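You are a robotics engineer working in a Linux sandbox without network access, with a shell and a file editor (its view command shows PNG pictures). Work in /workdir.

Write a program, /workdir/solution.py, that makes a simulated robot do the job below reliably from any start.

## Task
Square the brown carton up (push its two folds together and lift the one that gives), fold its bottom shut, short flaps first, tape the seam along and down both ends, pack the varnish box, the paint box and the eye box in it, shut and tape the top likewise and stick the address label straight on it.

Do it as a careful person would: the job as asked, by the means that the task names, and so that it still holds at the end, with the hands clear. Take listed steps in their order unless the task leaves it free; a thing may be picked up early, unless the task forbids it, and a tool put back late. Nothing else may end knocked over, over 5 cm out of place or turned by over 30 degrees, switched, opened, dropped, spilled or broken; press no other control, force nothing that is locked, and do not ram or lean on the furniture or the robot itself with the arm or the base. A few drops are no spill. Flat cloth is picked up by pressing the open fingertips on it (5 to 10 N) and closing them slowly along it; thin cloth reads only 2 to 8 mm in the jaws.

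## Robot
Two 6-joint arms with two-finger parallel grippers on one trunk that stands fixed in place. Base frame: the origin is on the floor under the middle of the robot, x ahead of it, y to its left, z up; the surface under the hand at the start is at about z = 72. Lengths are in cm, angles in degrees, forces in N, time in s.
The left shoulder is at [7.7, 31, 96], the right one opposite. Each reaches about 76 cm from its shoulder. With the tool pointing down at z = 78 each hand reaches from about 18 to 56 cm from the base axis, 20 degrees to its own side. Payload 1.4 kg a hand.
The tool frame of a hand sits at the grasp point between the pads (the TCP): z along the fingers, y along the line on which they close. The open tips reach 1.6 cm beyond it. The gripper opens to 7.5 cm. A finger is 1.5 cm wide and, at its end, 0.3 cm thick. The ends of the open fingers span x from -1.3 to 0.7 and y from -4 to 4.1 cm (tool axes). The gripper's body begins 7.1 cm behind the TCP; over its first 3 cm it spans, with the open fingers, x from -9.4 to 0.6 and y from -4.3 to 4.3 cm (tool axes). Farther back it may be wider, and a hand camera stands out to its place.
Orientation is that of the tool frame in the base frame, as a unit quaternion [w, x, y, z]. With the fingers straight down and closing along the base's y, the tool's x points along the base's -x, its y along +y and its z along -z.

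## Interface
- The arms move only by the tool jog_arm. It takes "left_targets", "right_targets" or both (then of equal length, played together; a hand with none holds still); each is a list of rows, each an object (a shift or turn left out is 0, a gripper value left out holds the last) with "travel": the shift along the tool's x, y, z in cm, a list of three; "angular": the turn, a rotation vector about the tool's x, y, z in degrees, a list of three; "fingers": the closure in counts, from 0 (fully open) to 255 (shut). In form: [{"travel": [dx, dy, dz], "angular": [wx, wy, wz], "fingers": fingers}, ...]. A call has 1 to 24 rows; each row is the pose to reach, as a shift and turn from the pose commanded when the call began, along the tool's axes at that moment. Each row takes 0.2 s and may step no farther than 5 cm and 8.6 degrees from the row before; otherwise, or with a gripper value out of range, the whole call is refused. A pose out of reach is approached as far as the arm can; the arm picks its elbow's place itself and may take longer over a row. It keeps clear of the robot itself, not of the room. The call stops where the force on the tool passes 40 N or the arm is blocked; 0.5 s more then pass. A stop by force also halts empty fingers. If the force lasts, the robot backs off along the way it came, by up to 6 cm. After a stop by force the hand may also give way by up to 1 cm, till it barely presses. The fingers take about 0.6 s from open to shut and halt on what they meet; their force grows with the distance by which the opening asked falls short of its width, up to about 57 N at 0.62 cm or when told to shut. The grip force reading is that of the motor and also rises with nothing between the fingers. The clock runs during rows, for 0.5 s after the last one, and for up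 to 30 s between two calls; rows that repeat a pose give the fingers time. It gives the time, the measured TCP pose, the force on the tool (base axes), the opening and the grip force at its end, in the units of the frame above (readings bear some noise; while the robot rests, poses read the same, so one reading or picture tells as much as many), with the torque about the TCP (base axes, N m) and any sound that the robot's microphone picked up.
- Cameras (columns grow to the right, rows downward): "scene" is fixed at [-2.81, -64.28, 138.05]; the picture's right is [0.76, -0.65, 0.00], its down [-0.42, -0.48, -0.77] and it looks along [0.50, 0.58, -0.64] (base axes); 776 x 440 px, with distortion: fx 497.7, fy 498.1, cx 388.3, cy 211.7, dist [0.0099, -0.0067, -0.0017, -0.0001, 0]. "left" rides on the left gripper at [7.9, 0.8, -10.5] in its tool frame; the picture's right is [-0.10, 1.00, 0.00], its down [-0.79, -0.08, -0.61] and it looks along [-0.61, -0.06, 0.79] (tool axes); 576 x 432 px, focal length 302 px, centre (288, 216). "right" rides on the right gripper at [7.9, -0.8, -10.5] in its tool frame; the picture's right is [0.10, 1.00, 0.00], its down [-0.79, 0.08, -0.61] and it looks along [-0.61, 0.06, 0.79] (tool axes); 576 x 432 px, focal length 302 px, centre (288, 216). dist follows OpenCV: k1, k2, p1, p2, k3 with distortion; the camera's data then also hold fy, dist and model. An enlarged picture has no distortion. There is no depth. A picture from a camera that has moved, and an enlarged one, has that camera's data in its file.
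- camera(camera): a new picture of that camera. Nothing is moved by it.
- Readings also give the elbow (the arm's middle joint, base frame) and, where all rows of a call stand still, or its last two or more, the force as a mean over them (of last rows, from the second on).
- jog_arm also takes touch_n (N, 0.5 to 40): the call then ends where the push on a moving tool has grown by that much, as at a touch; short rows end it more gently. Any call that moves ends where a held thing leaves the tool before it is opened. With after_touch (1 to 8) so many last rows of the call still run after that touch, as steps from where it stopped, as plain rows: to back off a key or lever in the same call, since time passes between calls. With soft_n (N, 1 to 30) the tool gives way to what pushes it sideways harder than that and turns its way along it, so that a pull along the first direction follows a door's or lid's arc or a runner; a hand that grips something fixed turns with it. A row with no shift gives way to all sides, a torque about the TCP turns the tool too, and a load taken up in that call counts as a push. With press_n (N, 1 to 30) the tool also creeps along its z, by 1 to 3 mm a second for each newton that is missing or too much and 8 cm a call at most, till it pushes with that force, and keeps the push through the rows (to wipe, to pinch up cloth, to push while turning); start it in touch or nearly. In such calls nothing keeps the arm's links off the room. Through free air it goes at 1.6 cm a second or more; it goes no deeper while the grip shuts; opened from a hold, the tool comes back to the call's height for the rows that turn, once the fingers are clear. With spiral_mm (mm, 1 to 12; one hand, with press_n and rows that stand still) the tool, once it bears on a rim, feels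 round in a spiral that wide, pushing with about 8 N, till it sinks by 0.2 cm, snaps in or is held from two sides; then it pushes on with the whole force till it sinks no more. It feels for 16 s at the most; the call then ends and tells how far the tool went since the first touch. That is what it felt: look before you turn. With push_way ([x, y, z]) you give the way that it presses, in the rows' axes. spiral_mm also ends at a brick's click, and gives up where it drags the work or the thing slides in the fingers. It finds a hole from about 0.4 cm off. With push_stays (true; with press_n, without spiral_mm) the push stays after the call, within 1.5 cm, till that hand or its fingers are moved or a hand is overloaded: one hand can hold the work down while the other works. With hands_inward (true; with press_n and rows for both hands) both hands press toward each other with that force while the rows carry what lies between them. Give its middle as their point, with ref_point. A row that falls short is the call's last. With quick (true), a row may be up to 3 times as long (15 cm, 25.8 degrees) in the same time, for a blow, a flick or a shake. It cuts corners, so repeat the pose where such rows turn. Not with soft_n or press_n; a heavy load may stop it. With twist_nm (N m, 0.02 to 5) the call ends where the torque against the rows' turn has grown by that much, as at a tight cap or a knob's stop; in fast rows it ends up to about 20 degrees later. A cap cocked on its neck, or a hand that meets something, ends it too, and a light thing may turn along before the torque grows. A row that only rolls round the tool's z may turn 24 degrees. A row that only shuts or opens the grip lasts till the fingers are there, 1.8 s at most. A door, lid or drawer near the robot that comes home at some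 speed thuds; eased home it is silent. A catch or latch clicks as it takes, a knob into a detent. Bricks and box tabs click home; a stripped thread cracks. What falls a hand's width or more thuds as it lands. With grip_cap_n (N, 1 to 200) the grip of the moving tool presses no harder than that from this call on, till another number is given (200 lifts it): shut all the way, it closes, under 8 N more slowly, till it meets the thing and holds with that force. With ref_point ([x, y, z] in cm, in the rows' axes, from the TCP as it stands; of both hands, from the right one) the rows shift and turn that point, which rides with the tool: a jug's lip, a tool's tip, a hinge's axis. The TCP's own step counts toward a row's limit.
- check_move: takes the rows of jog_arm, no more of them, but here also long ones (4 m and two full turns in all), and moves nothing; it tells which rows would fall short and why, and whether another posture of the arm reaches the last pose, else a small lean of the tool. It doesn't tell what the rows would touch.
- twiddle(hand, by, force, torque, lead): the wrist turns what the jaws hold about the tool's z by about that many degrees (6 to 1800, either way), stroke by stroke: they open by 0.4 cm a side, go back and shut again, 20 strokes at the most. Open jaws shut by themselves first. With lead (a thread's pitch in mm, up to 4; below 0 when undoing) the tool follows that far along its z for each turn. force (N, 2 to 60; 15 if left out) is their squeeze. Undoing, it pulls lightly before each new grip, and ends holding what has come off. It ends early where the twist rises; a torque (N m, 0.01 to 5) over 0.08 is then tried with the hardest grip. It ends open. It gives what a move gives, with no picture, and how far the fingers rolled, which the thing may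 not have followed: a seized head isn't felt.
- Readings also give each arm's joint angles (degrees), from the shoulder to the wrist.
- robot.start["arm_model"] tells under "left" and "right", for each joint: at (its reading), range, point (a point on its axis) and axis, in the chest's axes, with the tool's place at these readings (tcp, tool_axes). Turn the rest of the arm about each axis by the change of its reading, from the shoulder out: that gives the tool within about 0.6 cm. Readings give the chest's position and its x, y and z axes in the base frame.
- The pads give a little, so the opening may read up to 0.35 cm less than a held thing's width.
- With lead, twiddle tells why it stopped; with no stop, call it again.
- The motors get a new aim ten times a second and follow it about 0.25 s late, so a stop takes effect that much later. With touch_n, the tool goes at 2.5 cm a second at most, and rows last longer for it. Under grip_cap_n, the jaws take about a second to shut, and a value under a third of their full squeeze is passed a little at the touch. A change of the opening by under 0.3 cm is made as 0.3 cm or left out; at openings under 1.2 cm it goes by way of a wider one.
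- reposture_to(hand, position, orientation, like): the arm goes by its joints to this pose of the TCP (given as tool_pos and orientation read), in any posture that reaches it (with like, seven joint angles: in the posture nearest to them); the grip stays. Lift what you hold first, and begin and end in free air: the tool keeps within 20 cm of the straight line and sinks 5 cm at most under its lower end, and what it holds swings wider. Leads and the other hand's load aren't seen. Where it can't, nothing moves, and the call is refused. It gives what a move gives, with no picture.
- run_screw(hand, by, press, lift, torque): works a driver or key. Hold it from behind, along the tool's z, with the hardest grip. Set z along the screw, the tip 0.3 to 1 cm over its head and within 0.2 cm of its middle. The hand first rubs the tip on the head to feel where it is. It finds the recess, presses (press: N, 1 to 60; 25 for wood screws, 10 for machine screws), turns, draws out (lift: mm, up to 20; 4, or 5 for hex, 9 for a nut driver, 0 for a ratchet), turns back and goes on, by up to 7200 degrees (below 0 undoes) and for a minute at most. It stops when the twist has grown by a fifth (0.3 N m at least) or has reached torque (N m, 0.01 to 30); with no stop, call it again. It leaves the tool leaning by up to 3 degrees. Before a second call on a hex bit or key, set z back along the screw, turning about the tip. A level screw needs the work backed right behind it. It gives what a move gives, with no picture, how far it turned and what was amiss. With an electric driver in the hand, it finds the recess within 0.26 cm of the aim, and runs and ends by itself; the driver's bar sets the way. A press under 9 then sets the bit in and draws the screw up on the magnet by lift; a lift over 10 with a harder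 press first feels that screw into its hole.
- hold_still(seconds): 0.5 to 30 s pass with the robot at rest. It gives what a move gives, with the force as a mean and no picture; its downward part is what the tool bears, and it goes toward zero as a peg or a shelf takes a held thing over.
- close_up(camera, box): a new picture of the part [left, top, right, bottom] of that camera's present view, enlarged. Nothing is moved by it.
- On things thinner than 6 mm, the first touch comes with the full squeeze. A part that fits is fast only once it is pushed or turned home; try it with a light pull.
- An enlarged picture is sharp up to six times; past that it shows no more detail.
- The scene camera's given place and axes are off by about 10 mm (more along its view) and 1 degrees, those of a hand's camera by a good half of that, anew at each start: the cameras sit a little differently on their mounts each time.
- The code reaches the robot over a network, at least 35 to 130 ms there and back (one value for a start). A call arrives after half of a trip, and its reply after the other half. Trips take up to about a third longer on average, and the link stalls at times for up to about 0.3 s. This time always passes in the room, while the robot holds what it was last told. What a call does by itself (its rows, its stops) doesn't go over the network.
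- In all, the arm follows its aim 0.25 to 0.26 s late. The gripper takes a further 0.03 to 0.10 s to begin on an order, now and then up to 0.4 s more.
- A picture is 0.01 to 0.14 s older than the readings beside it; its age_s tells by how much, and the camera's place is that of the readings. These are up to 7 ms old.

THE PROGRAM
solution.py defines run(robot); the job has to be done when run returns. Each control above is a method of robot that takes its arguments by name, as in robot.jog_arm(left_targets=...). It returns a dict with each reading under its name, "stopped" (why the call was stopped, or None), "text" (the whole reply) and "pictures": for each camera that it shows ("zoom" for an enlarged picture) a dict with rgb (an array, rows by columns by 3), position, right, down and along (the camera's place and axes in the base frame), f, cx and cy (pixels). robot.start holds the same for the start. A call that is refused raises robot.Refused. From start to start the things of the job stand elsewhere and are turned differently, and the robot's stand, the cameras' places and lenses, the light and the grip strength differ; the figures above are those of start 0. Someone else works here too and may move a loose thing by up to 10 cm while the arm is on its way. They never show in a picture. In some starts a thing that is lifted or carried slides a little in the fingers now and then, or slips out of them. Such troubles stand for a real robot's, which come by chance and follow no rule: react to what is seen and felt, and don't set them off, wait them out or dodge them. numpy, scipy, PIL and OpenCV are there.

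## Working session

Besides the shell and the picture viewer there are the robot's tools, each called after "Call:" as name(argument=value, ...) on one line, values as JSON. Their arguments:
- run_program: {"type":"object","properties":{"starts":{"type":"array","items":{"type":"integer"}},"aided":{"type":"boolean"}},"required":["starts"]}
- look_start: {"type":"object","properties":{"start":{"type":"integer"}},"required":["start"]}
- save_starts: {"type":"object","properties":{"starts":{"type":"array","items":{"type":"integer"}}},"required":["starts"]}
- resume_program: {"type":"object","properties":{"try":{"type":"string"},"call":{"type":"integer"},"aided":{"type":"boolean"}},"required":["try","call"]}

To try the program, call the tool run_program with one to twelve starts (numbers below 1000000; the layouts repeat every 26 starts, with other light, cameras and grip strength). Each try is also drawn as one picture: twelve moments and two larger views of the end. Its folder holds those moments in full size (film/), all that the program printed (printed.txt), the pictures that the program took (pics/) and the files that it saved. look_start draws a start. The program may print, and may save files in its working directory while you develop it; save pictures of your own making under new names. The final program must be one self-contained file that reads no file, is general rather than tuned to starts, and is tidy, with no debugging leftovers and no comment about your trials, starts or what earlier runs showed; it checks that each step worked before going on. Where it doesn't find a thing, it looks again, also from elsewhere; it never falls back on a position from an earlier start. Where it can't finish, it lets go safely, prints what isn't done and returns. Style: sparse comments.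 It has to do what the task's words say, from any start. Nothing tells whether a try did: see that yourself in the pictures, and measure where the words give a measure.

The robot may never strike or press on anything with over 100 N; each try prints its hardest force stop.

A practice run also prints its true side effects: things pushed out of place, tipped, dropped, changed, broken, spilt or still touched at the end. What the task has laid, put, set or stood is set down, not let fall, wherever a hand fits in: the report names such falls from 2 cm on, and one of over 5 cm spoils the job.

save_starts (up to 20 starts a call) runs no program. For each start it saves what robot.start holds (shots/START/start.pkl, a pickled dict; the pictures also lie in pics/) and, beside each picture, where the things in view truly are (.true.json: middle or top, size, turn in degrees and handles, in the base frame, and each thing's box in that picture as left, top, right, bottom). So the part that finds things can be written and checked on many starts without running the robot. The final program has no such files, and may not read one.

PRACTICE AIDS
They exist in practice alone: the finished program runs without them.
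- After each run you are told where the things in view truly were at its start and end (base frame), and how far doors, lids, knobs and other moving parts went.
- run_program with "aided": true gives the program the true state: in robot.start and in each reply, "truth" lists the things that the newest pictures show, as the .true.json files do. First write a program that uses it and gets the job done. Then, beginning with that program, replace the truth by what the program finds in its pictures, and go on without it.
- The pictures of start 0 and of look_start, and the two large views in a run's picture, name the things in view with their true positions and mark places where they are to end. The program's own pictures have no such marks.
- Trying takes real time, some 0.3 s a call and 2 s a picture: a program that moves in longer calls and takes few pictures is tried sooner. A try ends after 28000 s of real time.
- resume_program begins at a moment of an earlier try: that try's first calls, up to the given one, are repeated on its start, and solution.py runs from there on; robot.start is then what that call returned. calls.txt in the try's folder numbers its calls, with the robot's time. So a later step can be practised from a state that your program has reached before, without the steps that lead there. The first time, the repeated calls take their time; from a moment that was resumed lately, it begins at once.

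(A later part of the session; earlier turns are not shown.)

```bash
cd /workdir; cat src/a_kin.py src/b_plan.py
```

```text
import math

import cv2
import numpy as np
from scipy.sparse import coo_matrix
from scipy.sparse.csgraph import connected_components
from scipy.spatial.transform import Rotation

X, Y, Z = EYE = np.eye(3)
HANDS = ('left', 'right')
SIDE = {'left': 1.0, 'right': -1.0}
TABLE = 72.0


class Halt(Exception):
    """A step cannot be finished."""


# ---------------------------------------------------------------- geometry

def vec(*parts):
    return np.stack(np.broadcast_arrays(*parts), -1).astype(float)


def norm(v):
    return np.linalg.norm(v, axis=-1)


def unit(v):
    return np.asarray(v, float) / norm(v)[..., None]


def sin(deg):
    return np.sin(np.radians(deg))


def cos(deg):
    return np.cos(np.radians(deg))


def angle(y, x):
    return np.degrees(np.arctan2(y, x))


def wrap(deg, period=360):
    return (deg + period / 2) % period - period / 2


def heading(v):
    return angle(v[..., 1], v[..., 0])


def rot(axis, deg):
    K, deg = np.cross(EYE, unit(axis)), np.asarray(deg, float)[..., None, None]
    return EYE + sin(deg) * K + (1 - cos(deg)) * (K @ K)


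def pose(p=(0, 0, 0), R=EYE):
    p = np.asarray(p, float)
    T = np.zeros(np.broadcast_shapes(p.shape[:-1], R.shape[:-2]) + (4, 4))
    T[..., :3, :3], T[..., :3, 3], T[..., 3, 3] = R, p, 1
    return T


def spin(axis, deg):
    return pose(R=rot(axis, deg))


def motion(x):
    return pose(x[..., :3], Rotation.from_rotvec(x[..., 3:6], degrees=True).as_matrix())


def flat(x, y, yaw, z=TABLE):
    return pose(vec(x, y, z), rot(Z, yaw))


def axes(z, x):
    z = unit(z)
    x = unit(x - (x * z).sum(-1, keepdims=True) * z)
    return np.stack(np.broadcast_arrays(x, np.cross(z, x), z), -1)


def inv(T):
    R = np.swapaxes(T[..., :3, :3], -1, -2)
    return pose(-(R @ T[..., :3, 3:])[..., 0], R)


def apply(T, P):
    """One pose on many points, or many poses on one point."""
    return (T[..., :3, :3] @ np.asarray(P, float)[..., None])[..., 0] + T[..., :3, 3]


def shifted(T, d):
    return pose(T[..., :3, 3] + d, T[..., :3, :3])


def turn_vector(R):
    return Rotation.from_matrix(R).as_rotvec(degrees=True)


def apart(A, B):
    c = ((A[..., :3, :3] * B[..., :3, :3]).sum((-1, -2)) - 1) / 2
    return norm(A[..., :3, 3] - B[..., :3, 3]), np.degrees(np.arccos(np.clip(c, -1, 1)))


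def blend(A, B, t):
    w = np.radians(turn_vector(A[:3, :3].T @ B[:3, :3]))
    return pose(A[:3, 3] + t * (B[:3, 3] - A[:3, 3]), A[:3, :3] @ cv2.Rodrigues(w * t)[0])


def grid(*ranges):
    return [m.ravel() for m in np.meshgrid(*ranges, indexing='ij')]


# -------------------------------------------------------------- kinematics

LOW = vec(-148, -88, 2, -88, 2, -118)
HIGH = vec(173, 118, 175, 88, 178, 118)
HAND0 = np.array([[0, 0, 1.0], [0, 1, 0], [-1, 0, 0]])
WRIST_TO_TCP = vec(4.4, 0, 16.63)
UPPER, FORE = 26.4, math.hypot(24.5, 6)
TIP = vec(0, 0, 1.6)
DOWN = np.diag([-1.0, 1, -1])
SHOULDER = {h: vec(6, 30 * SIDE[h], 96) for h in HANDS}
ERRORS = {}  # by hand: the arm's true base pose and its joints' zero offsets


def tip_at(p, R, point=TIP):
    return pose(p - R @ point, R)


def ideal_chain(hand, q):
    """The TCP pose, and a point on each joint's axis with its direction, as the robot reckons them."""
    s = SIDE[hand]
    a, b, c, d, e, f = np.moveaxis(q, -1, 0)
    R1 = rot(Z, -s * a)
    p1 = SHOULDER[hand] + 0 * R1[..., 0]
    p2 = p1 + 2 * R1[..., 0]
    p3 = p2 + R1 @ rot(Y, b) @ Z * UPPER
    p4 = p3 + R1 @ rot(Y, b + c - 90) @ vec(24.5, 0, 6)
    R4 = R1 @ rot(Y, b + c + d - 90)
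    p5 = p4 + 7.4 * R4[..., 0]
    R = R4 @ rot(Z, s * (e - 90)) @ rot(X, -s * f) @ HAND0
    ways = [-s * R1[..., 2], R1[..., 1], R1[..., 1], R1[..., 1], s * R4[..., 2], -s * R[..., 2]]
    return pose(p5 + R @ WRIST_TO_TCP, R), np.stack([p1, p2, p3, p4, p5, p5], -2), np.stack(ways, -2)


def ideal_inverse(hand, T):
    """Joint angles, and how much farther the arm could stretch."""
    s = SIDE[hand]
    w = apply(T, -WRIST_TO_TCP) - SHOULDER[hand]
    yaw = heading(w)
    M = rot(Z, -yaw) @ T[..., :3, :3] @ HAND0.T
    pitch, roll = angle(-M[..., 2, 0], M[..., 0, 0]), angle(-M[..., 1, 2], M[..., 1, 1])
    side = np.degrees(np.arcsin(np.clip(M[..., 1, 0], -1, 1)))
    r, h = norm(w[..., :2]) - 2 - 7.4 * cos(pitch), w[..., 2] + 7.4 * sin(pitch)
    d = np.hypot(r, h)
    bend = np.degrees(np.arccos(np.clip((d * d - UPPER ** 2 - FORE ** 2) / (2 * UPPER * FORE), -1, 1)))
    q2, q3 = angle(r, h) - angle(FORE * sin(bend), UPPER + FORE * cos(bend)), bend + angle(6, 24.5)
    return vec(-s * yaw, q2, q3, pitch - q2 - q3 + 90, 90 + s * side, -s * roll), UPPER + FORE - 0.3 - d


def chain(hand, q):
    """Like ideal_chain, but where the calibrated arm truly is."""
    base, zero = ERRORS[hand]
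    T, at, ways = ideal_chain(hand, q + zero)
    return base @ T, apply(base, at), ways @ base[:3, :3].T


def forward(hand, q):
    return chain(hand, q)[0]


def inverse(hand, T):
    """Motor angles, and their least distance from a limit (negative: out of reach)."""
    base, zero = ERRORS[hand]
    q, slack = ideal_inverse(hand, inv(base) @ T)
    q = q - zero
    return q, np.minimum(np.minimum(q - LOW, HIGH - q).min(-1), slack * 8)


def leverage(hand, q, point):
    """Joint torques (N m) per newton at a point given in the tool frame."""
    T, at, ways = chain(hand, q)
    return np.cross(ways, apply(T, point) - at) / 100


# --------------------------------------------------------------- clearance

def block(T, size, radius=0.0):
    """An obstacle: a box round the origin of T, grown by a radius."""
    return inv(T), vec(*size) / 2, radius


def rod_block(a, b, radius):
    return block(pose((a + b) / 2, axes(b - a + 1e-6, vec(1, 0.37, 0.21))), (0, 0, norm(b - a)), radius)


def beads(rods):
    """Balls (x, y, z, radius) strung along rods."""
    return np.concatenate([np.linspace([*a, r], [*b, r], math.ceil(norm(b - a) / max(1.4, 1.2 * r)) + 1) for a, b, r in rods])


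def finger_rods(gap):
    return [(vec(x0, s * (gap / 2 + y0), z0), vec(x1, s * (gap / 2 + y1), z1), r) for s in (-1, 1) for x0, y0, z0, x1, y1, z1, r in
            ((0.2, 0.1, 1.3, 0.2, 1.0, -6.5, 0.45), (-0.8, 0.1, 1.3, -4.4, 0.7, -3.4, 0.45), (-4.4, 0.6, -3.6, -8.8, 0.8, -6.2, 0.7))]


BODY_RODS = [(vec(x, -3.8, -8.2), vec(x, 3.8, -8.2), 1.6) for x in (-0.9, -4.4, -8.2)] + [
    (vec(-4.4, 0, -11.5), vec(-4.4, 0, -16.6), 3.6), (vec(-1, 0, -13), vec(7, 0, -13), 0.9), (vec(8.6, 0, -11.2), vec(8.6, 0, -12.2), 2.2)]
ROOM = [block(pose(vec(50, 0, TABLE - 20)), (200, 300, 40)), block(pose(vec(-7, 0, 88.5)), (40, 84, 4)), rod_block(vec(-5, 0, 90), vec(0, 0, 150), 5)]


def link_rods(hand, at, ways):
    """Upper arm, forearm, wrist and its motor."""
    p2, p3, p4, p5 = (at[..., i, :] for i in (1, 2, 3, 4))
    up, out = np.cross(unit(p4 - p3), ways[..., 2, :]), SIDE[hand] * ways[..., 4, :]
    return [(p2 + (p3 - p2) * 0.4, p3, 4.6), (p3 + 5.5 * up, p4, 4.0), (p4, p5, 3.6), (p5, p5 + 6 * out, 3.4)]


def arm_blocks(hand, q, gap, load=()):
    T, at, ways = chain(hand, q)
    rods = [(apply(T, a), apply(T, b), r) for a, b, r in finger_rods(gap) + BODY_RODS + list(load)]
    return [rod_block(a, b, r + 1.5) for a, b, r in rods + link_rods(hand, at, ways)]


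def distance(points, radii, blocks):
    """The least gap between each set of balls and the blocks."""
    P = points.reshape(-1, 3).astype(np.float32).T
    low, high = P.min(1), P.max(1)
    least = np.full(P.shape[1], 9, np.float32)
    for T, half, radius in blocks:
        if (np.abs(apply(T, (low + high) / 2)) - np.abs(T[:3, :3]) @ (high - low) / 2 - half).max() > 9 + radius:
            continue
        d = np.abs(T[:3, :3].astype(np.float32) @ P + T[:3, 3:].astype(np.float32)) - half[:, None].astype(np.float32)
        least = np.minimum(least, np.sqrt((np.maximum(d, 0) ** 2).sum(0)) + np.minimum(d.max(0), 0) - np.float32(radius))
    return (least.reshape(points.shape[:-1]) - radii).min(-1)


def clearance(hand, q, gap, avoid, work=(), load=()):
    """How far the arm stays from `avoid`, and all but its fingers and their load from `work` and the room."""
    T, at, ways = chain(hand, q)
    place = lambda balls: balls[:, :3] @ np.swapaxes(T[..., :3, :3], -1, -2) + T[..., None, :3, 3]
    body, ends = beads(BODY_RODS), beads(finger_rods(gap) + list(load))
    links = [(a + t * (b - a), r) for (a, b, r), n in zip(link_rods(hand, at, ways), (4, 6, 3, 3)) for t in np.linspace(0, 1, n)]
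    points = np.concatenate([place(body), np.stack([p for p, _ in links], -2)], -2)
    radii = np.concatenate([body[:, 3], [r for _, r in links]])
    return np.minimum(distance(points, radii, [*avoid, *work, *ROOM]), distance(place(ends), ends[:, 3], avoid))


def best_path(hand, paths, cost, gap, avoid, work=(), load=(), margin=2.5):
    """Of the candidate paths (N x M poses), the one that best joins low cost with reach and clearance, and its score."""
    q, room = inverse(hand, paths)
    room = room.min(1)
    score = cost + (np.maximum(8 - room, 0) / 3) ** 2 + 200 * (room < 0.5)
    best, least = 0, np.inf
    order = np.argsort(score)
    for first in range(0, min(len(order), 3000), 100):
        batch = order[first:first + 100]
        if score[batch[0]] >= least:
            break
        clear = clearance(hand, q[batch], gap, avoid, work, load)
        total = score[batch] + 2 * (np.maximum(margin - clear, 0) ** 2).max(1)
        if total.min() < least:
            best, least = batch[total.argmin()], total.min()
    return best, least


def joint_steps(a, b):
    return np.max(np.abs(b - a) / (4.5, 4.5, 4.5, 7, 7, 9), -1)


def route(hand, start, goal, gap, avoid, load=(), margin=3.5):
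    """Joint angles to pass on the way from start to goal."""
    rng = np.random.default_rng(0)
    t = np.linspace(0, 1, 13)[:, None]
    avoid = [*avoid, *ROOM]
    tight = clearance(hand, np.array([start, goal]), gap, avoid, load=load) - 0.3
    ends = forward(hand, np.array([start, goal]))
    best, least = None, np.inf
    for stops, count in ((0, 1), (1, 120), (2, 150), (2, 150), (3, 150)):
        along = np.sort(rng.uniform(0, 1, (count, stops, 1)), 1)
        T = forward(hand, start + along * (goal - start) + rng.normal(size=(count, stops, 6)) * rng.uniform(0, 25, (count, 1, 1)))
        via = inverse(hand, shifted(T, rng.uniform(0, 16, (count, stops, 1)) * Z))[0]
        via = np.clip(via, LOW + (5, 5, 28, 5, 5, 5), HIGH - 5)
        ways = np.concatenate([np.tile(start, (count, 1, 1)), via, np.tile(goal, (count, 1, 1))], 1)
        q = (ways[:, :-1, None] * (1 - t) + ways[:, 1:, None] * t).reshape(count, -1, 6)
        d, a = apart(forward(hand, q)[:, :, None], ends)
        need = np.minimum(margin, (tight + 0.25 * (d + a / 8)).min(-1))
        short = np.maximum(need - clearance(hand, q, gap, avoid, load=load), 0).max(1)
        cost = joint_steps(ways[:, :-1], ways[:, 1:]).sum(1) + 40 * short
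        if cost.min() < least:
            best, least, lack = ways[cost.argmin()], cost.min(), short[cost.argmin()]
        if lack < 0.3:
            break
    return best, lack
```

```bash
cd /workdir; cat src/c_rig.py src/d_sight.py
```

```text
# ------------------------------------------------------------------ motion

STIFFNESS = np.radians(vec(80, 80, 80, 10, 10, 10))
NO_FORCE = np.zeros(3)


class Arm:
    """One arm. Its soft joints are commanded ahead by their friction and by the load they are to bear."""

    def __init__(self, hand, reading):
        self.hand = hand
        self.point = TIP
        self.weight, self.weight_at, self.load = 0.0, TIP, []
        self.read(reading)
        self.restart()

    def read(self, reading):
        h = self.hand
        self.reported = pose(reading[h + '_tool_pos'], Rotation.from_quat(reading[h + '_orientation'], scalar_first=True).as_matrix())
        self.angles = ideal_inverse(h, self.reported)[0]
        self.gap = reading[h + '_finger_gap']

    def restart(self):
        self.q = self.sent = self.angles
        self.force, self.drag = NO_FORCE, np.zeros(6)

    @property
    def at(self):
        return forward(self.hand, self.angles)

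    @property
    def aim(self):
        return forward(self.hand, self.q)

    @property
    def tip(self):
        return apply(self.at, self.point)

    def lead(self, q):
        reach = norm((chain(self.hand, q)[1][4] - SHOULDER[self.hand])[:2])
        friction = vec(0.25, 0.02 * reach, 0.62, 0.5, 0.38, 0.36)
        return friction * self.drag + vec(0, 0.05, -0.2, 0, 0, 0) + leverage(self.hand, q, self.weight_at) @ Z * self.weight / STIFFNESS

    def command(self, T, force):
        q, room = inverse(self.hand, T)
        if room < -1.5:
            raise Halt(f'the {self.hand} hand cannot reach {T[:3, 3].round()} {q.round()}')
        self.drag = np.clip(self.drag + (q - self.q) / 0.12, -1, 1)
        self.q, self.force = q, force
        q = np.clip(q + self.lead(q) + leverage(self.hand, q, self.point) @ force / STIFFNESS, LOW + 0.3, HIGH - 0.3)
        q[2] = max(q[2], 26)
        return q

    def felt(self):
        """The force that the work point exerts, from how far the joints are held back."""
        lag = self.sent - self.angles - self.lead(self.angles)
        return np.linalg.lstsq(leverage(self.hand, self.angles, self.point) / STIFFNESS[:, None], lag, rcond=None)[0]


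class Rig:
    def __init__(self, robot):
        self.robot = robot
        ERRORS.update({h: (pose(), np.zeros(6)) for h in HANDS})
        self.arms = {h: Arm(h, robot.start) for h in HANDS}
        self.left, self.right = self.arms['left'], self.arms['right']

    def call(self, name, **args):
        reply = getattr(self.robot, name)(**args)
        if 'left_tool_pos' in reply:
            for arm in self.arms.values():
                arm.read(reply)
        return reply

    def follow(self, paths, gaps=None, **options):
        """Play equally long lists of (pose, force), a row each. True if nothing stopped them."""
        rows = {h: [self.arms[h].sent] for h in paths}
        for steps in zip(*paths.values()):
            goal = {h: self.arms[h].command(*step) for h, step in zip(paths, steps)}
            spans = [apart(forward(h, rows[h][-1]), forward(h, goal[h])) for h in paths]
            parts = max(1, *(math.ceil(max(d / 4.3, a / 7.6)) for d, a in spans))
            for h in paths:
                rows[h] += list(np.linspace(rows[h][-1], goal[h], parts + 1)[1:])
        for first in range(1, len(next(iter(rows.values()))), 24):
            args = dict(options)
            for h in paths:
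                arm, poses = self.arms[h], ideal_chain(h, np.array(rows[h][first - 1:first + 24]))[0]
                grip = {'fingers': int(round(255 * (1 - gaps[h] / 7.5)))} if gaps and h in gaps else {}
                args[h + '_targets'] = [dict(travel=D[:3, 3].tolist(), angular=turn_vector(D[:3, :3]).tolist(), **grip)
                                        for D in inv(poses[0]) @ poses[1:]]
                arm.sent = rows[h][:first + 24][-1]
            if self.call('jog_arm', **args)['stopped']:
                for h in paths:
                    self.arms[h].restart()
                return False
        return True

    def line(self, goals, forces=None, step=2.5, turn=6.0, rest=0, **options):
        """Straight moves, with the forces ramped along them."""
        forces = forces or {}
        count = 1
        for h, T in goals.items():
            d, a = apart(self.arms[h].aim, T)
            count = max(count, math.ceil(max(d / step, a / turn, np.linalg.norm(forces.get(h, NO_FORCE) - self.arms[h].force) / 4)))
        ts = [(i + 1) / count for i in range(count)] + [1] * rest
        return self.follow({h: [(blend(self.arms[h].aim, T, t), self.arms[h].force * (1 - t) + forces.get(h, NO_FORCE) * t) for t in ts]
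                            for h, T in goals.items()}, **options)

    def other(self, hand):
        arm = self.arms[HANDS[hand == 'left']]
        return arm_blocks(arm.hand, arm.q, arm.gap, arm.load)

    def choose(self, hand, paths, cost, gap, avoid, work=(), margin=2.5):
        best, score = best_path(hand, paths, cost, gap, [*avoid, *self.other(hand)], work, self.arms[hand].load, margin)
        if score >= 200:
            raise Halt(f'the {hand} hand cannot reach its work')
        return best

    def travel(self, hand, T, avoid, gap=None):
        """A move through free air."""
        arm = self.arms[hand]
        way, lack = route(hand, arm.q, inverse(hand, T)[0], max(arm.gap, gap or 0), [*avoid, *self.other(hand)], arm.load)
        qs = np.concatenate([np.linspace(a, b, math.ceil(joint_steps(a, b)) + 2)[1:] for a, b in zip(way, way[1:])])
        return self.follow({hand: [(P, NO_FORCE) for P in [*forward(hand, qs[:-1]), T]]}, None if gap is None else {hand: gap})

    def grip(self, hand, gap, rows=4, **options):
        arm = self.arms[hand]
        return self.follow({hand: [(arm.aim, arm.force)] * rows}, {hand: gap}, **options)


# ------------------------------------------------------------------- sight

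def corners(low, high):
    return vec(*grid(*zip(low, high)))


def arm_hulls(hand, q, gap):
    """Point sets whose hulls cover the gripper, and those that cover the rest of the arm."""
    T, at, ways = chain(hand, q)
    finger = np.concatenate([corners((-1.5, -0.25, 1), (0.9, 0.55, 1.85)), corners((-5, -0.25, -5), (0.9, 2.9, -4)), corners((-9.5, -0.25, -7), (0.9, 2, -6))])
    gripper = [(finger + Y * gap / 2) * (1, s, 1) for s in (-1, 1)] + [corners((-10, -5.5, -10), (1.6, 5.5, -6.3))]
    rods = [(apply(T, a), apply(T, b), r) for a, b, r in BODY_RODS[3:]] + link_rods(hand, at, ways) + [(at[0] - 6 * Z, at[2], 5.0)]
    return [apply(T, P) for P in gripper], [rod_hull(*rod) for rod in rods]


def rod_hull(a, b, radius):
    T, half, _ = rod_block(a, b, 0)
    return apply(inv(T), corners(-half - radius, half + radius))


class View:
    """A picture without distortion, the pose of its camera, and where the robot hides the room."""

    def __init__(self, camera, picture, arms):
        self.camera, self.f, self.centre = camera, picture['f'], vec(picture['cx'], picture['cy']) - 0.5
        self.rgb = np.ascontiguousarray(picture['rgb'], np.uint8)
        if picture.get('dist') is not None:
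            lens = lambda fy: np.array([[self.f, 0, self.centre[0]], [0, fy, self.centre[1]], [0, 0, 1]])
            self.rgb = cv2.undistort(self.rgb, lens(picture['fy']), np.asarray(picture['dist'], float), None, lens(self.f))
        self.reported = pose(picture['position'], Rotation.from_matrix(np.transpose([picture[k] for k in ('right', 'down', 'along')])).as_matrix())
        self.arms = {h: (arm.angles, arm.gap, arm.load) for h, arm in arms.items()}
        if camera in HANDS:
            self.mount = inv(arms[camera].reported) @ self.reported

    def place(self, mounts):
        given, error = mounts[self.camera]
        self.pose = self.reported @ error
        if self.camera in HANDS:
            self.q = ideal_inverse(self.camera, self.reported @ inv(given))[0]
            self.pose = forward(self.camera, self.q) @ given @ error
        hulls = [corners((-27, -42, 86), (13, 42, 90.5))]
        for h, (q, gap, load) in self.arms.items():
            gripper, rest = arm_hulls(h, q, gap)
            hulls += gripper + rest * (h != self.camera) + [rod_hull(*apply(forward(h, q), [a, b]), r) for a, b, r in load]
        self.free = self.cover(hulls) == 0
        return self

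    def project(self, P):
        d = (P - self.pose[:3, 3]) @ self.pose[:3, :3]
        return d[..., :2] / np.maximum(d[..., 2:], 0.5) * self.f + self.centre, d[..., 2]

    def cover(self, hulls):
        mask = np.zeros(self.rgb.shape[:2], np.uint8)
        for P in hulls:
            px, depth = self.project(np.concatenate([P, ((P + P[:, None]) / 2).reshape(-1, 3)]))
            if (depth > 1).any():
                cv2.fillConvexPoly(mask, cv2.convexHull(px[depth > 1].round().astype(np.int32)), 1)
        return mask

    def sample(self, image, P):
        """The image's values at these points, and which of them are in view."""
        px, depth = self.project(P)
        size = vec(*self.free.shape[::-1]) - 1
        u, v = np.moveaxis(np.clip(px, 0, size).round().astype(int), -1, 0)
        return image[v, u], self.free[v, u] & (depth > 1) & ((px >= 0) & (px <= size)).all(-1)


# ------------------------------------------------------------- calibration

ARM_SPREAD = np.repeat([1, 2.5, 1.5, 1, 0.5, 0.5], 3)
SPREAD = np.concatenate([ARM_SPREAD, ARM_SPREAD, (1, 1, 1.5, 1, 1, 1)])


def features(view):
    keep = cv2.erode(view.free.astype(np.uint8), np.ones((9, 9), np.uint8))
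    points, looks = cv2.SIFT_create(1500, contrastThreshold=0.02, enable_precise_upscale=True).detectAndCompute(cv2.cvtColor(view.rgb, cv2.COLOR_RGB2GRAY), keep)
    if len(points) < 2:
        return np.tile(Z, (2, 1)), np.zeros((2, 128), np.float32)
    xy = (np.array([p.pt for p in points]) - view.centre) / view.f
    return unit(vec(*xy.T, 1)), np.sqrt(looks / looks.sum(1, keepdims=True))


def matches(A, B, first, second, slack, ratio):
    """Features of two pictures that look alike and fit the cameras' poses A and B."""
    t, a, b = unit(A[:3, 3] - B[:3, 3]), first[0] @ A[:3, :3].T, second[0] @ B[:3, :3].T
    possible = (np.abs(unit(np.cross(t, a)) @ b.T) < slack) & (b @ t > (a @ t)[:, None] - slack)
    D = np.where(possible, 2 - 2 * first[1] @ second[1].T, 4)
    i, j, (best, next_best) = np.arange(len(D)), D.argmin(1), np.partition(D, 1, 1)[:, :2].T
    i = i[(D.argmin(0)[j] == i) & (best < ratio ** 2 * next_best) & (best < 0.3)]
    if slack > 0.05 and len(i) >= 10:
        rays = first[0][i], second[0][j[i]]
        agree = cv2.findEssentialMat(*(r[:, :2] / r[:, 2:] for r in rays), EYE, cv2.RANSAC, 0.999, 1 / 300)[1]
        i = i[:0] if agree is None else i[agree[:, 0] > 0]
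    i = i[:len(i) * (len(i) >= 10)]
    return i, j[i]


def triangulate(C, rays, track, weights):
    """The points that the rays of each track meet in, and the rays' misses in pixels."""
    way, eye = np.einsum('nij,nj->ni', C[:, :3, :3], rays), C[:, :3, 3]
    across, near = EYE - way[:, :, None] * way[:, None], np.ones(len(way))
    total = coo_matrix((weights, (track, np.arange(len(way))))).tocsr()
    for _ in range(2):
        A = (total @ (across.reshape(-1, 9) * near[:, None])).reshape(-1, 3, 3) + 1e-10 * EYE
        points = np.linalg.solve(A, (total @ (np.einsum('nij,nj->ni', across, eye) * near[:, None]))[..., None])[..., 0]
        d = np.einsum('nji,nj->ni', C[:, :3, :3], points[track] - eye)
        near = 1 / np.maximum((d * d).sum(1), 100)
    return points, (d[:, :2] / np.maximum(d[:, 2:], 5) - rays[:, :2] / rays[:, 2:]) * 300


def calibrate(views, mounts):
    """Bundle adjustment of the arms' and cameras' errors. Gives the points that were seen."""
    found = [features(v) for v in views]
    first = np.cumsum([0] + [len(rays) for rays, _ in found])
    owner, rays = np.repeat(np.arange(len(views)), np.diff(first)), np.concatenate([rays for rays, _ in found])
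    reported = np.array([v.reported for v in views])

    def adopt(x):
        mounts['scene'] = None, motion(x[-6:])
        C = reported @ mounts['scene'][1]
        for h, y in zip(HANDS, x[:-6].reshape(2, -1)):
            ERRORS[h] = pose(SHOULDER[h]) @ motion(y[6:12]) @ pose(-SHOULDER[h]), y[:6]
            mounts[h] = mounts[h][0], motion(y[12:])
            own = [v.camera == h for v in views]
            C[own] = forward(h, np.array([v.q for v in views if v.camera == h])) @ mounts[h][0] @ mounts[h][1]
        return C

    x = 0 * SPREAD
    for slack, ratio, scales in ((0.25, 0.8, (30, 20, 12, 8, 5, 3, 2)), (0.012, 0.7, (3, 2, 1.5, 1)), (0.006, 0.7, (1.5, 1, 1))):
        C = adopt(x)
        links = np.concatenate([np.array(matches(C[i], C[j], found[i], found[j], slack, ratio)) + first[[i, j], None]
                                for i in range(len(views)) for j in range(i) if norm(C[i, :3, 3] - C[j, :3, 3]) > 3], 1)
        label = connected_components(coo_matrix((np.ones(links.shape[1]), tuple(links)), (first[-1],) * 2), directed=False)[1]
        length, distinct = np.bincount(label), np.bincount(np.unique(label * 100 + owner) // 100)
        keep = ((length == distinct) & (length >= 2 + (slack < 0.05)))[label]
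        if keep.sum() < 200:
            raise Halt('the cameras see too little to calibrate the arms')
        track, weights = np.unique(label[keep], return_inverse=True)[1], np.ones(keep.sum())
        for scale in scales:
            solve = lambda x: triangulate(adopt(x)[owner[keep]], rays[keep], track, weights ** (slack < 0.05))
            for _ in range(3):
                weights = (1 + (norm(solve(x)[1]) / scale) ** 2) ** -(1.0 + (scale < 2))
            points, miss = solve(x)
            w = np.repeat(np.sqrt(weights), 2) / scale
            J = np.stack([(solve(x + d)[1] - miss).ravel() * w * 1000 for d in np.eye(len(x)) / 1000], 1)
            x = x - np.linalg.solve(J.T @ J + np.diag(SPREAD ** -2.0), J.T @ (miss.ravel() * w) + x / SPREAD ** 2)
    adopt(x)
    return points[np.bincount(track, weights) > 2.5]
```

```bash
cd /workdir; cat src/e_fit.py; cat dev.py
```

```text
# ----------------------------------------------------------- model fitting

# Log red over green, log blue over green and log brightness, against the table's grey; then their spreads.
COLOURS = dict(card=(0.21, -0.33, -0.2, 0.06, 0.09, 0.5), purple=(0.22, 0.45, -0.1, 0.12, 0.2, 0.5), salmon=(0.38, -0.17, 0.05, 0.1, 0.07, 0.4),
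               teal=(-0.55, 0.03, -0.1, 0.22, 0.05, 0.5), red=(0.95, -0.15, -0.6, 0.2, 0.15, 0.5), orange=(0.45, -0.75, -0.4, 0.12, 0.2, 0.5),
               white=(0.02, -0.06, 0.5, 0.06, 0.08, 0.14), dark=(-0.04, 0.03, -1.1, 0.12, 0.12, 0.35), grey=(0, 0, -0.1, 0.06, 0.08, 0.25),
               wall=(0.07, -0.24, 0.35, 0.04, 0.08, 0.3), floor=(0.08, -0.38, -0.4, 0.04, 0.1, 0.4), green=(-0.19, -0.18, -0.1, 0.06, 0.07, 0.4),
               blue=(-0.28, 0.17, -0.1, 0.08, 0.06, 0.4))


def tones(rgb):
    L = np.log(rgb.astype(np.float32) + 6)
    return np.stack([L[..., 0] - L[..., 1], L[..., 2] - L[..., 1], L.mean(-1)], -1)


def table_grey(views):
    points = vec(*grid(np.arange(30, 64, 1.5), np.arange(-66, 36, 1.5), [TABLE]))
    seen = np.concatenate([values[ok] for values, ok in (v.sample(tones(v.rgb), points) for v in views)])
    grey = np.median(seen, 0) * Z
    for reach in (0.2, 0.12, 0.08):
        near = seen[norm((seen - grey) * (1, 1, 0.2)) < reach]
        grey = np.median(near, 0) if len(near) > 20 else grey
    return grey.astype(np.float32)


def likeness(tone, colour, unsure=()):
    """From 1 where a pixel has that colour to -1 where it has another, but 0 for the unsure ones."""
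    cost = {n: (((tone - np.float32(c[:3])) / np.float32(c[3:])) ** 2).sum(-1) for n, c in COLOURS.items()}
    rival = np.minimum(np.min([c for n, c in cost.items() if n != colour], 0), 14)
    odds = np.clip((rival - cost[colour]) / 4, -1, 1)
    for n in unsure:
        odds = np.where(cost[n] <= rival, np.maximum(odds, 0), odds)
    return odds


class Patch:
    """The part of a view round some points, at about `grain` cm a pixel, ready to score outlines against."""

    def __init__(self, view, points, colours, grain, hidden):
        px, depth = view.project(points)
        self.view, self.zoom = view, max(1, round(grain * view.f / max(np.median(depth), 10)))
        size = np.array(view.free.shape[::-1])
        self.low = np.clip(px.min(0) - 6, 0, size - 4 * self.zoom).astype(int)
        self.size = np.maximum((np.minimum(px.max(0) + 6, size) - self.low) // self.zoom, 4).astype(int)
        (u0, v0), (u1, v1) = self.low, self.low + self.size * self.zoom
        shrink = lambda image: cv2.resize(image[v0:v1, u0:u1].astype(np.float32), self.size, interpolation=cv2.INTER_AREA)
        tone, free = tones(cv2.GaussianBlur(shrink(view.rgb), (0, 0), 0.6)), shrink(view.free & (view.cover(hidden) == 0)) > 0.99
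        self.cm = self.zoom * np.median(depth) / view.f
        self.odds = [(likeness(tone - view.grey, *c) * free).astype(np.float32) for c in colours]
        self.free, self.edges = free.astype(np.float32), []
        for axis in (0, 1):
            step = norm(np.diff(tone, axis=axis))
            step = step / (0.02 + cv2.GaussianBlur(step, (0, 0), 2.5))
            self.edges.append((step - cv2.GaussianBlur(step, (0, 0), 5) - 0.1) * (free[1:] & free[:-1] if axis == 0 else free[:, 1:] & free[:, :-1]))

    def drawn(self, faces, ranks):
        """Maps of face numbers for N sets of faces. Faces seen from behind come first, then those seen from outside."""
        px = ((self.view.project(faces)[0] - self.low + 0.5) / self.zoom - 0.5) * 16
        facing = np.sign((np.cross(faces[:, :, 1] - faces[:, :, 0], faces[:, :, 2] - faces[:, :, 1]) * (self.view.pose[:3, 3] - faces[:, :, 0])).sum(-1))
        for polygons, order in zip(np.clip(px, -1e6, 1e6).round().astype(np.int32), np.argsort(facing * ranks, 1).tolist()):
            ids = np.zeros(self.size[::-1], np.uint8)
            for k in order:
                cv2.fillConvexPoly(ids, polygons[k], k + 1, cv2.LINE_8, 4)
            yield ids

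    def score(self, parts):
        total = lambda image, mask: cv2.sumElems(cv2.copyTo(image, mask))[0]
        return sum(np.array([total(odds, ids) * self.cm ** 2 + 0.5 * self.cm * (total(self.edges[0], ids[1:] ^ ids[:-1]) + total(self.edges[1], ids[:, 1:] ^ ids[:, :-1]))
                             for ids in self.drawn(*part)]) for odds, part in zip(self.odds, parts))

    def areas(self, parts):
        """How many square cm of a model are in view, and the sum of their likeness."""
        masks = [next(self.drawn(*part)) > 0 for part in parts]
        return sum(vec(self.free[m].sum(), odds[m].sum()) for m, odds in zip(masks, self.odds)) * self.cm ** 2


def fit(views, model, colours, guess, spread, grains=(0.6, 0.15), tries=300, hidden=(), scan=()):
    """The parameters with which a model best matches the views, the area of it in view and its mean likeness there."""
    rng = np.random.default_rng(0)
    guess, spread = np.array(guess, float), np.array(spread, float)
    best, cloud = guess, guess + spread * rng.uniform(-2, 2, (tries, len(guess)))
    for grain in grains:
        points = np.concatenate([faces.reshape(-1, 3) for faces, _ in model(cloud[:100])])
        points = np.concatenate([points + d for d in corners((-1, -1, -1), (1, 1, 1))])
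        patches = [Patch(v, points, colours, grain, hidden) for v in views]

        def scores(P):
            parts = model(P)
            return sum(p.score(parts) for p in patches) - 0.5 * (((P - guess) / np.maximum(spread, 1e-9)) ** 2).sum(1)

        for turn in range(8):
            cloud = np.concatenate([cloud, [best]])
            elite = cloud[np.argsort(-scores(cloud))[:14]]
            best = elite[0]
            if turn == 3:
                for k in scan:
                    row = np.tile(best, (41, 1))
                    row[1:, k] = guess[k] + spread[k] * np.linspace(-2, 2, 40)
                    moved = row[scores(row).argmax()] - best
                    best, elite = best + moved, elite + moved
            a, b = elite[rng.integers(0, 14, (2, 70))]
            cloud = elite[rng.integers(0, 3 + 4 * (turn < 2), 70)] + rng.uniform(0.2, 0.9, (70, 1)) * (a - b)
            cloud += rng.normal(size=cloud.shape) * np.minimum(spread, 6 * grain * 0.7 ** turn * steps(model, best)) * rng.uniform(0, 0.5, (70, 1))
        cloud = best + rng.normal(size=cloud.shape) * np.minimum(spread, 0.7 * grain * steps(model, best))
    area, like = sum(p.areas(model(best[None])) for p in patches)
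    return best, area, like / max(area, 1)


def steps(model, x):
    """For each parameter, the change that moves the model's outline by 1 cm."""
    moves = [norm(faces[:-1] - faces[-1]).max((1, 2)) for faces, _ in model(x + np.eye(len(x) + 1, len(x)) * 0.01)]
    return 0.01 / np.maximum(np.max(moves, 0), 1e-6)


def showing(views, point, count):
    """The views that show the surroundings of a point best."""
    around = point + corners((-3, -3, 0), (3, 3, 2))
    worth = [v.sample(v.free, around)[1].mean() ** 2 * v.f * (v.pose[2, 3] - point[2]) / norm(v.pose[:3, 3] - point) ** 2 for v in views]
    return [views[i] for i in np.argsort(worth)[::-1][:count] if worth[i] > 0]


def locate(views, colour, height, radius, ruled_out=()):
    """Where on the table the views agree most on a colour."""
    points = vec(*np.meshgrid(np.arange(10.0, 82), np.arange(-80.0, 55), indexing='ij'), TABLE + height)
    votes, seen = np.zeros((2,) + points.shape[:2])
    for v in views:
        tone, ok = v.sample(tones(v.rgb) - v.grey, points)
        votes, seen = votes + ok * (likeness(tone, *colour) + 0.5), seen + ok
    votes = (votes / (seen + 0.5)) * (distance(points[:, :, None], 0, ruled_out) > 0)
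    return points.reshape(-1, 3)[cv2.GaussianBlur(votes, (0, 0), radius).argmax()]


# ------------------------------------------------------------------ shapes

def placed(T, faces):
    return faces @ np.swapaxes(T[:, None, :3, :3], -1, -2) + T[:, None, None, :3, 3]


def cuboid(low, high):
    return corners(low, high)[np.array([(0, 1, 3, 2), (4, 6, 7, 5), (0, 4, 5, 1), (2, 3, 7, 6), (0, 2, 6, 4), (1, 5, 7, 3)])]


def discs(x, y, radius, *heights):
    around = np.arange(0, 360, 18)
    return np.array([vec(x + radius * cos(around), y + radius * sin(around), z) for z in heights])


class Thing:
    """A rigid thing, in a frame on the table under it: coloured parts to know it by, and bounds to keep off."""

    def __init__(self, name, low, high, parts, sign, yaws):
        self.name, self.low, self.high, self.sign, self.yaws = name, vec(*low), vec(*high), sign, yaws
        self.faces, self.colours = [p[0] for p in parts], [p[1:] for p in parts]
        self.at = None

    def model(self, frames):
        return lambda P: [(placed(frames(P), faces), 1 + np.arange(len(faces)) / 99) for faces in self.faces]

    def block(self):
        return block(self.at @ pose((self.low + self.high) / 2), self.high - self.low)

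    def hull(self):
        return apply(self.at, corners(self.low, self.high))

    def find(self, views, others=(), lift=0.0, spot=None):
        """Look for it all over the table. True if it was found."""
        part, (x, y, height), radius = self.sign
        if spot is None:
            spot = locate(views, self.colours[part], height, radius, [t.block() for t in others])
        views = showing(views, spot, 7)
        if not views:
            return False
        frames = lambda P: flat(P[:, 0], P[:, 1], P[:, 2], TABLE + P[:, 3]) @ pose(vec(-x, -y, 0))
        P, area, like = fit(views, self.model(frames), self.colours, (*spot[:2], self.yaws[0], 0), (radius / 2, radius / 2, self.yaws[1] / 2, lift))
        self.quality = area, like
        if area < 0.4 * np.prod((self.high - self.low)[:2]) or like < 0.25:
            return False
        self.at = frames(P[None])[0]
        return True


def box(name, colour, *size):
    low, high = vec(-size[0] / 2, -size[1] / 2, 0), vec(size[0] / 2, size[1] / 2, size[2])
    return Thing(name, low, high, [(cuboid(low, high), colour, ('white', 'wall'))], (0, (0, 0, size[2] * 0.7), 2), (0, 90))


def things():
    slope = pose(vec(-9.65, 0, 0), rot(Y, 26.8))
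    found = [Thing('flat carton', (-12.55, -25.6, 0), (12.55, 10.6, 1.2), [(cuboid((-12.55, -25.6, 0), (12.55, 10.6, 1.05)), 'card')], (0, (0, -7.5, 1), 8), (0, 50)),
             Thing('leaflet', (-9.65, -21, 0), (9.65, 21, 26.5), [(apply(slope, cuboid((0, -21, 0), (0, 21, 29.7))[:1]), 'white', ('card', 'wall', 'orange'))], (0, (-3, 0, 13), 8), (0, 30)),
             Thing('label feeder', (-8.3, -6, 0), (5.9, 6, 7.5), [(cuboid((-8.3, -3.8, 7.5), (3.1, 3.8, 7.5))[5:], 'white', ('grey', 'dark')),
                                                                 (cuboid((-5, -6, 0), (5.9, 6, 7.3)), 'dark', ('white',))], (1, (0, 0, 3), 4), (0, 50)),
             Thing('tape gun', (-15.35, -6.25, 0), (15.35, 6.25, 5.8), [(cuboid((-15.35, -2.8, 1), (-2.5, -0.65, 4.7)), 'red'), (discs(3.4, 0.8, 5.45, 0.6, 5.3), 'orange', ('red',))],
                   (1, (3.4, 0.8, 3), 4), (0, 180)),
             box('varnish box', 'purple', 10.5, 4.3, 4.3), box('paint box', 'salmon', 9, 5, 3.2), box('eye box', 'teal', 6.2, 4, 2.8)]
    return {t.name: t for t in found}


def front_edge(views):
    """The x of the table's edge, from where the floor ends."""
    points = vec(*np.meshgrid(np.arange(8, 48, 0.25), np.arange(-60.0, 25), indexing='ij'), TABLE)
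    floor, seen = np.zeros((2, len(points)))
    for v in views:
        tone, ok = v.sample(tones(v.rgb) - v.grey, points)
        on_table = np.maximum(likeness(tone, 'grey'), likeness(tone, 'card')) > 0
        floor, seen = floor + (ok & ~on_table).sum(1), seen + ok.sum(1)
    return points[np.cumsum((floor - 0.45 * seen) / (seen + 20)).argmax(), 0, 0]


def levelling(places):
    """The motion that brings the plane through the things' feet to the table's height."""
    middle = places.mean(0)
    A = np.concatenate([vec(1, *(places - middle)[:, :2].T), np.diag([0, 12, 12])])
    rise, by_x, by_y = np.linalg.lstsq(A, np.r_[places[:, 2] - TABLE, 0, 0, 0], rcond=None)[0]
    return pose(middle) @ motion(vec(0, 0, -rise, *np.degrees([-by_y, by_x, 0]))) @ pose(-middle)


# ---- development only
import pickle, builtins
np.set_printoptions(precision=2, suppress=True, linewidth=170)
DRY = globals().get("DRY", False)


def print(*a):
    with open('out.txt', 'a') as f:
        f.write(' '.join(str(x) for x in a) + '\n')


_Rig = Rig


class Rig(_Rig):
    def __init__(s, robot):
        _Rig.__init__(s, robot)
        s.n, s.mem, s.truth = 0, {}, robot.start.get('truth')
        if STATE:
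            st = pickle.loads(bytes.fromhex(STATE))
            s.n, s.mem = st['n'], st['mem']
            for h in HANDS:
                s.arms[h].__dict__.update(st['arms'][h])

    def call(s, name, **k):
        r = _Rig.call(s, name, **k)
        s.n += 1
        if r.get('truth'):
            s.truth = r['truth']
        if r.get('stopped'):
            print('STOP', s.n, r['stopped'][:110])
        s.last = r
        if name != 'jog_arm':
            s.note()
        return r

    def follow(s, *a, **k):
        ok = _Rig.follow(s, *a, **k)
        s.note()
        return ok

    def note(s):
        r = {k: v for k, v in s.last.items() if k != 'pictures'}
        pics = {c: {k: v for k, v in p.items() if k != 'rgb'} for c, p in s.last.get('pictures', {}).items()}
        with open('log.pkl', 'ab') as f:
            pickle.dump(dict(n=s.n, arms={h: a.__dict__ for h, a in s.arms.items()}, mem=s.mem, r=r, pics=pics), f)

    def pic(s, cam, box=None):
        r = s.call('camera', camera=cam) if box is None else s.call('close_up', camera=cam, box=[float(b) for b in box])
        return r['pictures'][cam if box is None else 'zoom']

    def things(s):
        return {t['name'].replace('brown carton ', ''): t for t in s.truth or []}

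    def show(s, tag='', hands=HANDS):
        for h in hands:
            a = s.arms[h]
            print(s.n, tag, h[0], a.tip, 'err', a.tip - apply(a.aim, a.point), turn_vector(a.at[:3, :3] @ a.aim[:3, :3].T).round(1), 'felt', a.felt().round(1), 'gap', a.gap)


def flaps(g, tag='', cam='scene', box=None):
    g.pic(cam, box)
    t = g.things()
    c = t.get('brown carton', {})
    print(g.n, tag, 'C', c.get('centre'), c.get('yaw'), c.get('tilt'), ' '.join(sorted(('%s=%.0f' % (n.split()[-2][0].upper() + n[0] if 'flap' in n else 'w' + n[0], v['now'])) for n, v in t.items() if 'now' in v and 'back wall' not in n)))


def cam_mount(h):
    s = SIDE[h]
    along = unit([-0.61, -0.06 * s, 0.79])
    return pose(vec(7.9, 0.8 * s, -10.5), axes(along, vec(-0.10 * s, 1, 0)))


def eye_pose(h, eye, target):
    best = None
    R0 = axes(vec(*target) - eye, vec(0.01, 1, 0.02))
    for a in range(0, 360, 10):
        T = pose(eye, R0 @ rot(Z, a)) @ inv(cam_mount(h))
        q, room = inverse(h, T)
        score = min(room, 25) - abs(q[5]) / 20
        if best is None or score > best[0]:
            best = score, T
    return best[1]


def zoom_at(g, cam, P, half):
    p = g.pic(cam)
    d = np.asarray(P, float) - p['position']
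    u, v = p['cx'] + p['f'] * (d @ p['right']) / (d @ p['along']), p['cy'] + p['f'] * (d @ p['down']) / (d @ p['along'])
    H, W = p['rgb'].shape[:2]
    hv = half * H / W
    u, v = np.clip(u, half, W - half), np.clip(v, hv, H - hv)
    return g.pic(cam, [u - half, v - hv, u + half, v + hv])


def guarded(f):
    def run(robot):
        try:
            f(Rig(robot))
        except Halt as e:
            import traceback
            print('HALT', e, [(f.name, f.lineno) for f in traceback.extract_tb(e.__traceback__)][1:-2])
    return run


def true_tube(g):
    """Frame on the front wall's outer face: x to the top, y to the left wall, z to the back wall."""
    t = g.things()
    th = next((t[k]['now'] for k in ('right wall', 'left wall') if k in t), 180 - t['back wall']['now'] if 'back wall' in t else 90)
    d, n = vec(0, -cos(th), sin(th)) * 15, vec(0, sin(th), cos(th)) * 0.175
    mid = dict(front=vec(0, 0, 0.175), left=vec(0, 10.5, 0.35) + d / 2 + n, right=vec(0, -10.5, 0.35) + d / 2 - n, back=vec(0, 0, 0.525) + d)
    P = [(vec(-4.5, 0, 7.8), t['inside']['top'])] if 'inside' in t else []
    for w, m in mid.items():
        k = 'brown carton' if w == 'front' else w + ' wall'
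        if k in t:
            P.append((m, t[k]['centre']))
        for e, s in (('bottom', -1), ('top', 1)):
            if f'{w} {e} flap' in t:
                P.append((m + X * s * (5.1 if w in ('front', 'back') else 4.7), t[f'{w} {e} flap']['pivot']))
    A, B = np.array([p[0] for p in P]), np.array([p[1] for p in P], float)
    R = Rotation.align_vectors(B - B.mean(0), A - A.mean(0))[0].as_matrix()
    return pose(B.mean(0) - R @ A.mean(0), R), th


def flaps(g, tag='', cam='scene', box=None):
    g.pic(cam, box)
    t = g.things()
    K, th = true_tube(g)
    print(g.n, tag, 'C', apply(K, vec(0, 0, 7.85)).round(1), 'hd %.0f' % (heading(K[:3, 1]) - 90), 'top', K[:3, 0].round(2), 'roll %.0f th %.1f' % (K[2, 1] * 57, th),
          ' '.join(sorted(('%s=%.0f' % (n.split()[-2][0].upper() + n[0], v['now'])) for n, v in t.items() if 'flap' in n and abs(v['now']) > 1.5)))
    return K, th
```

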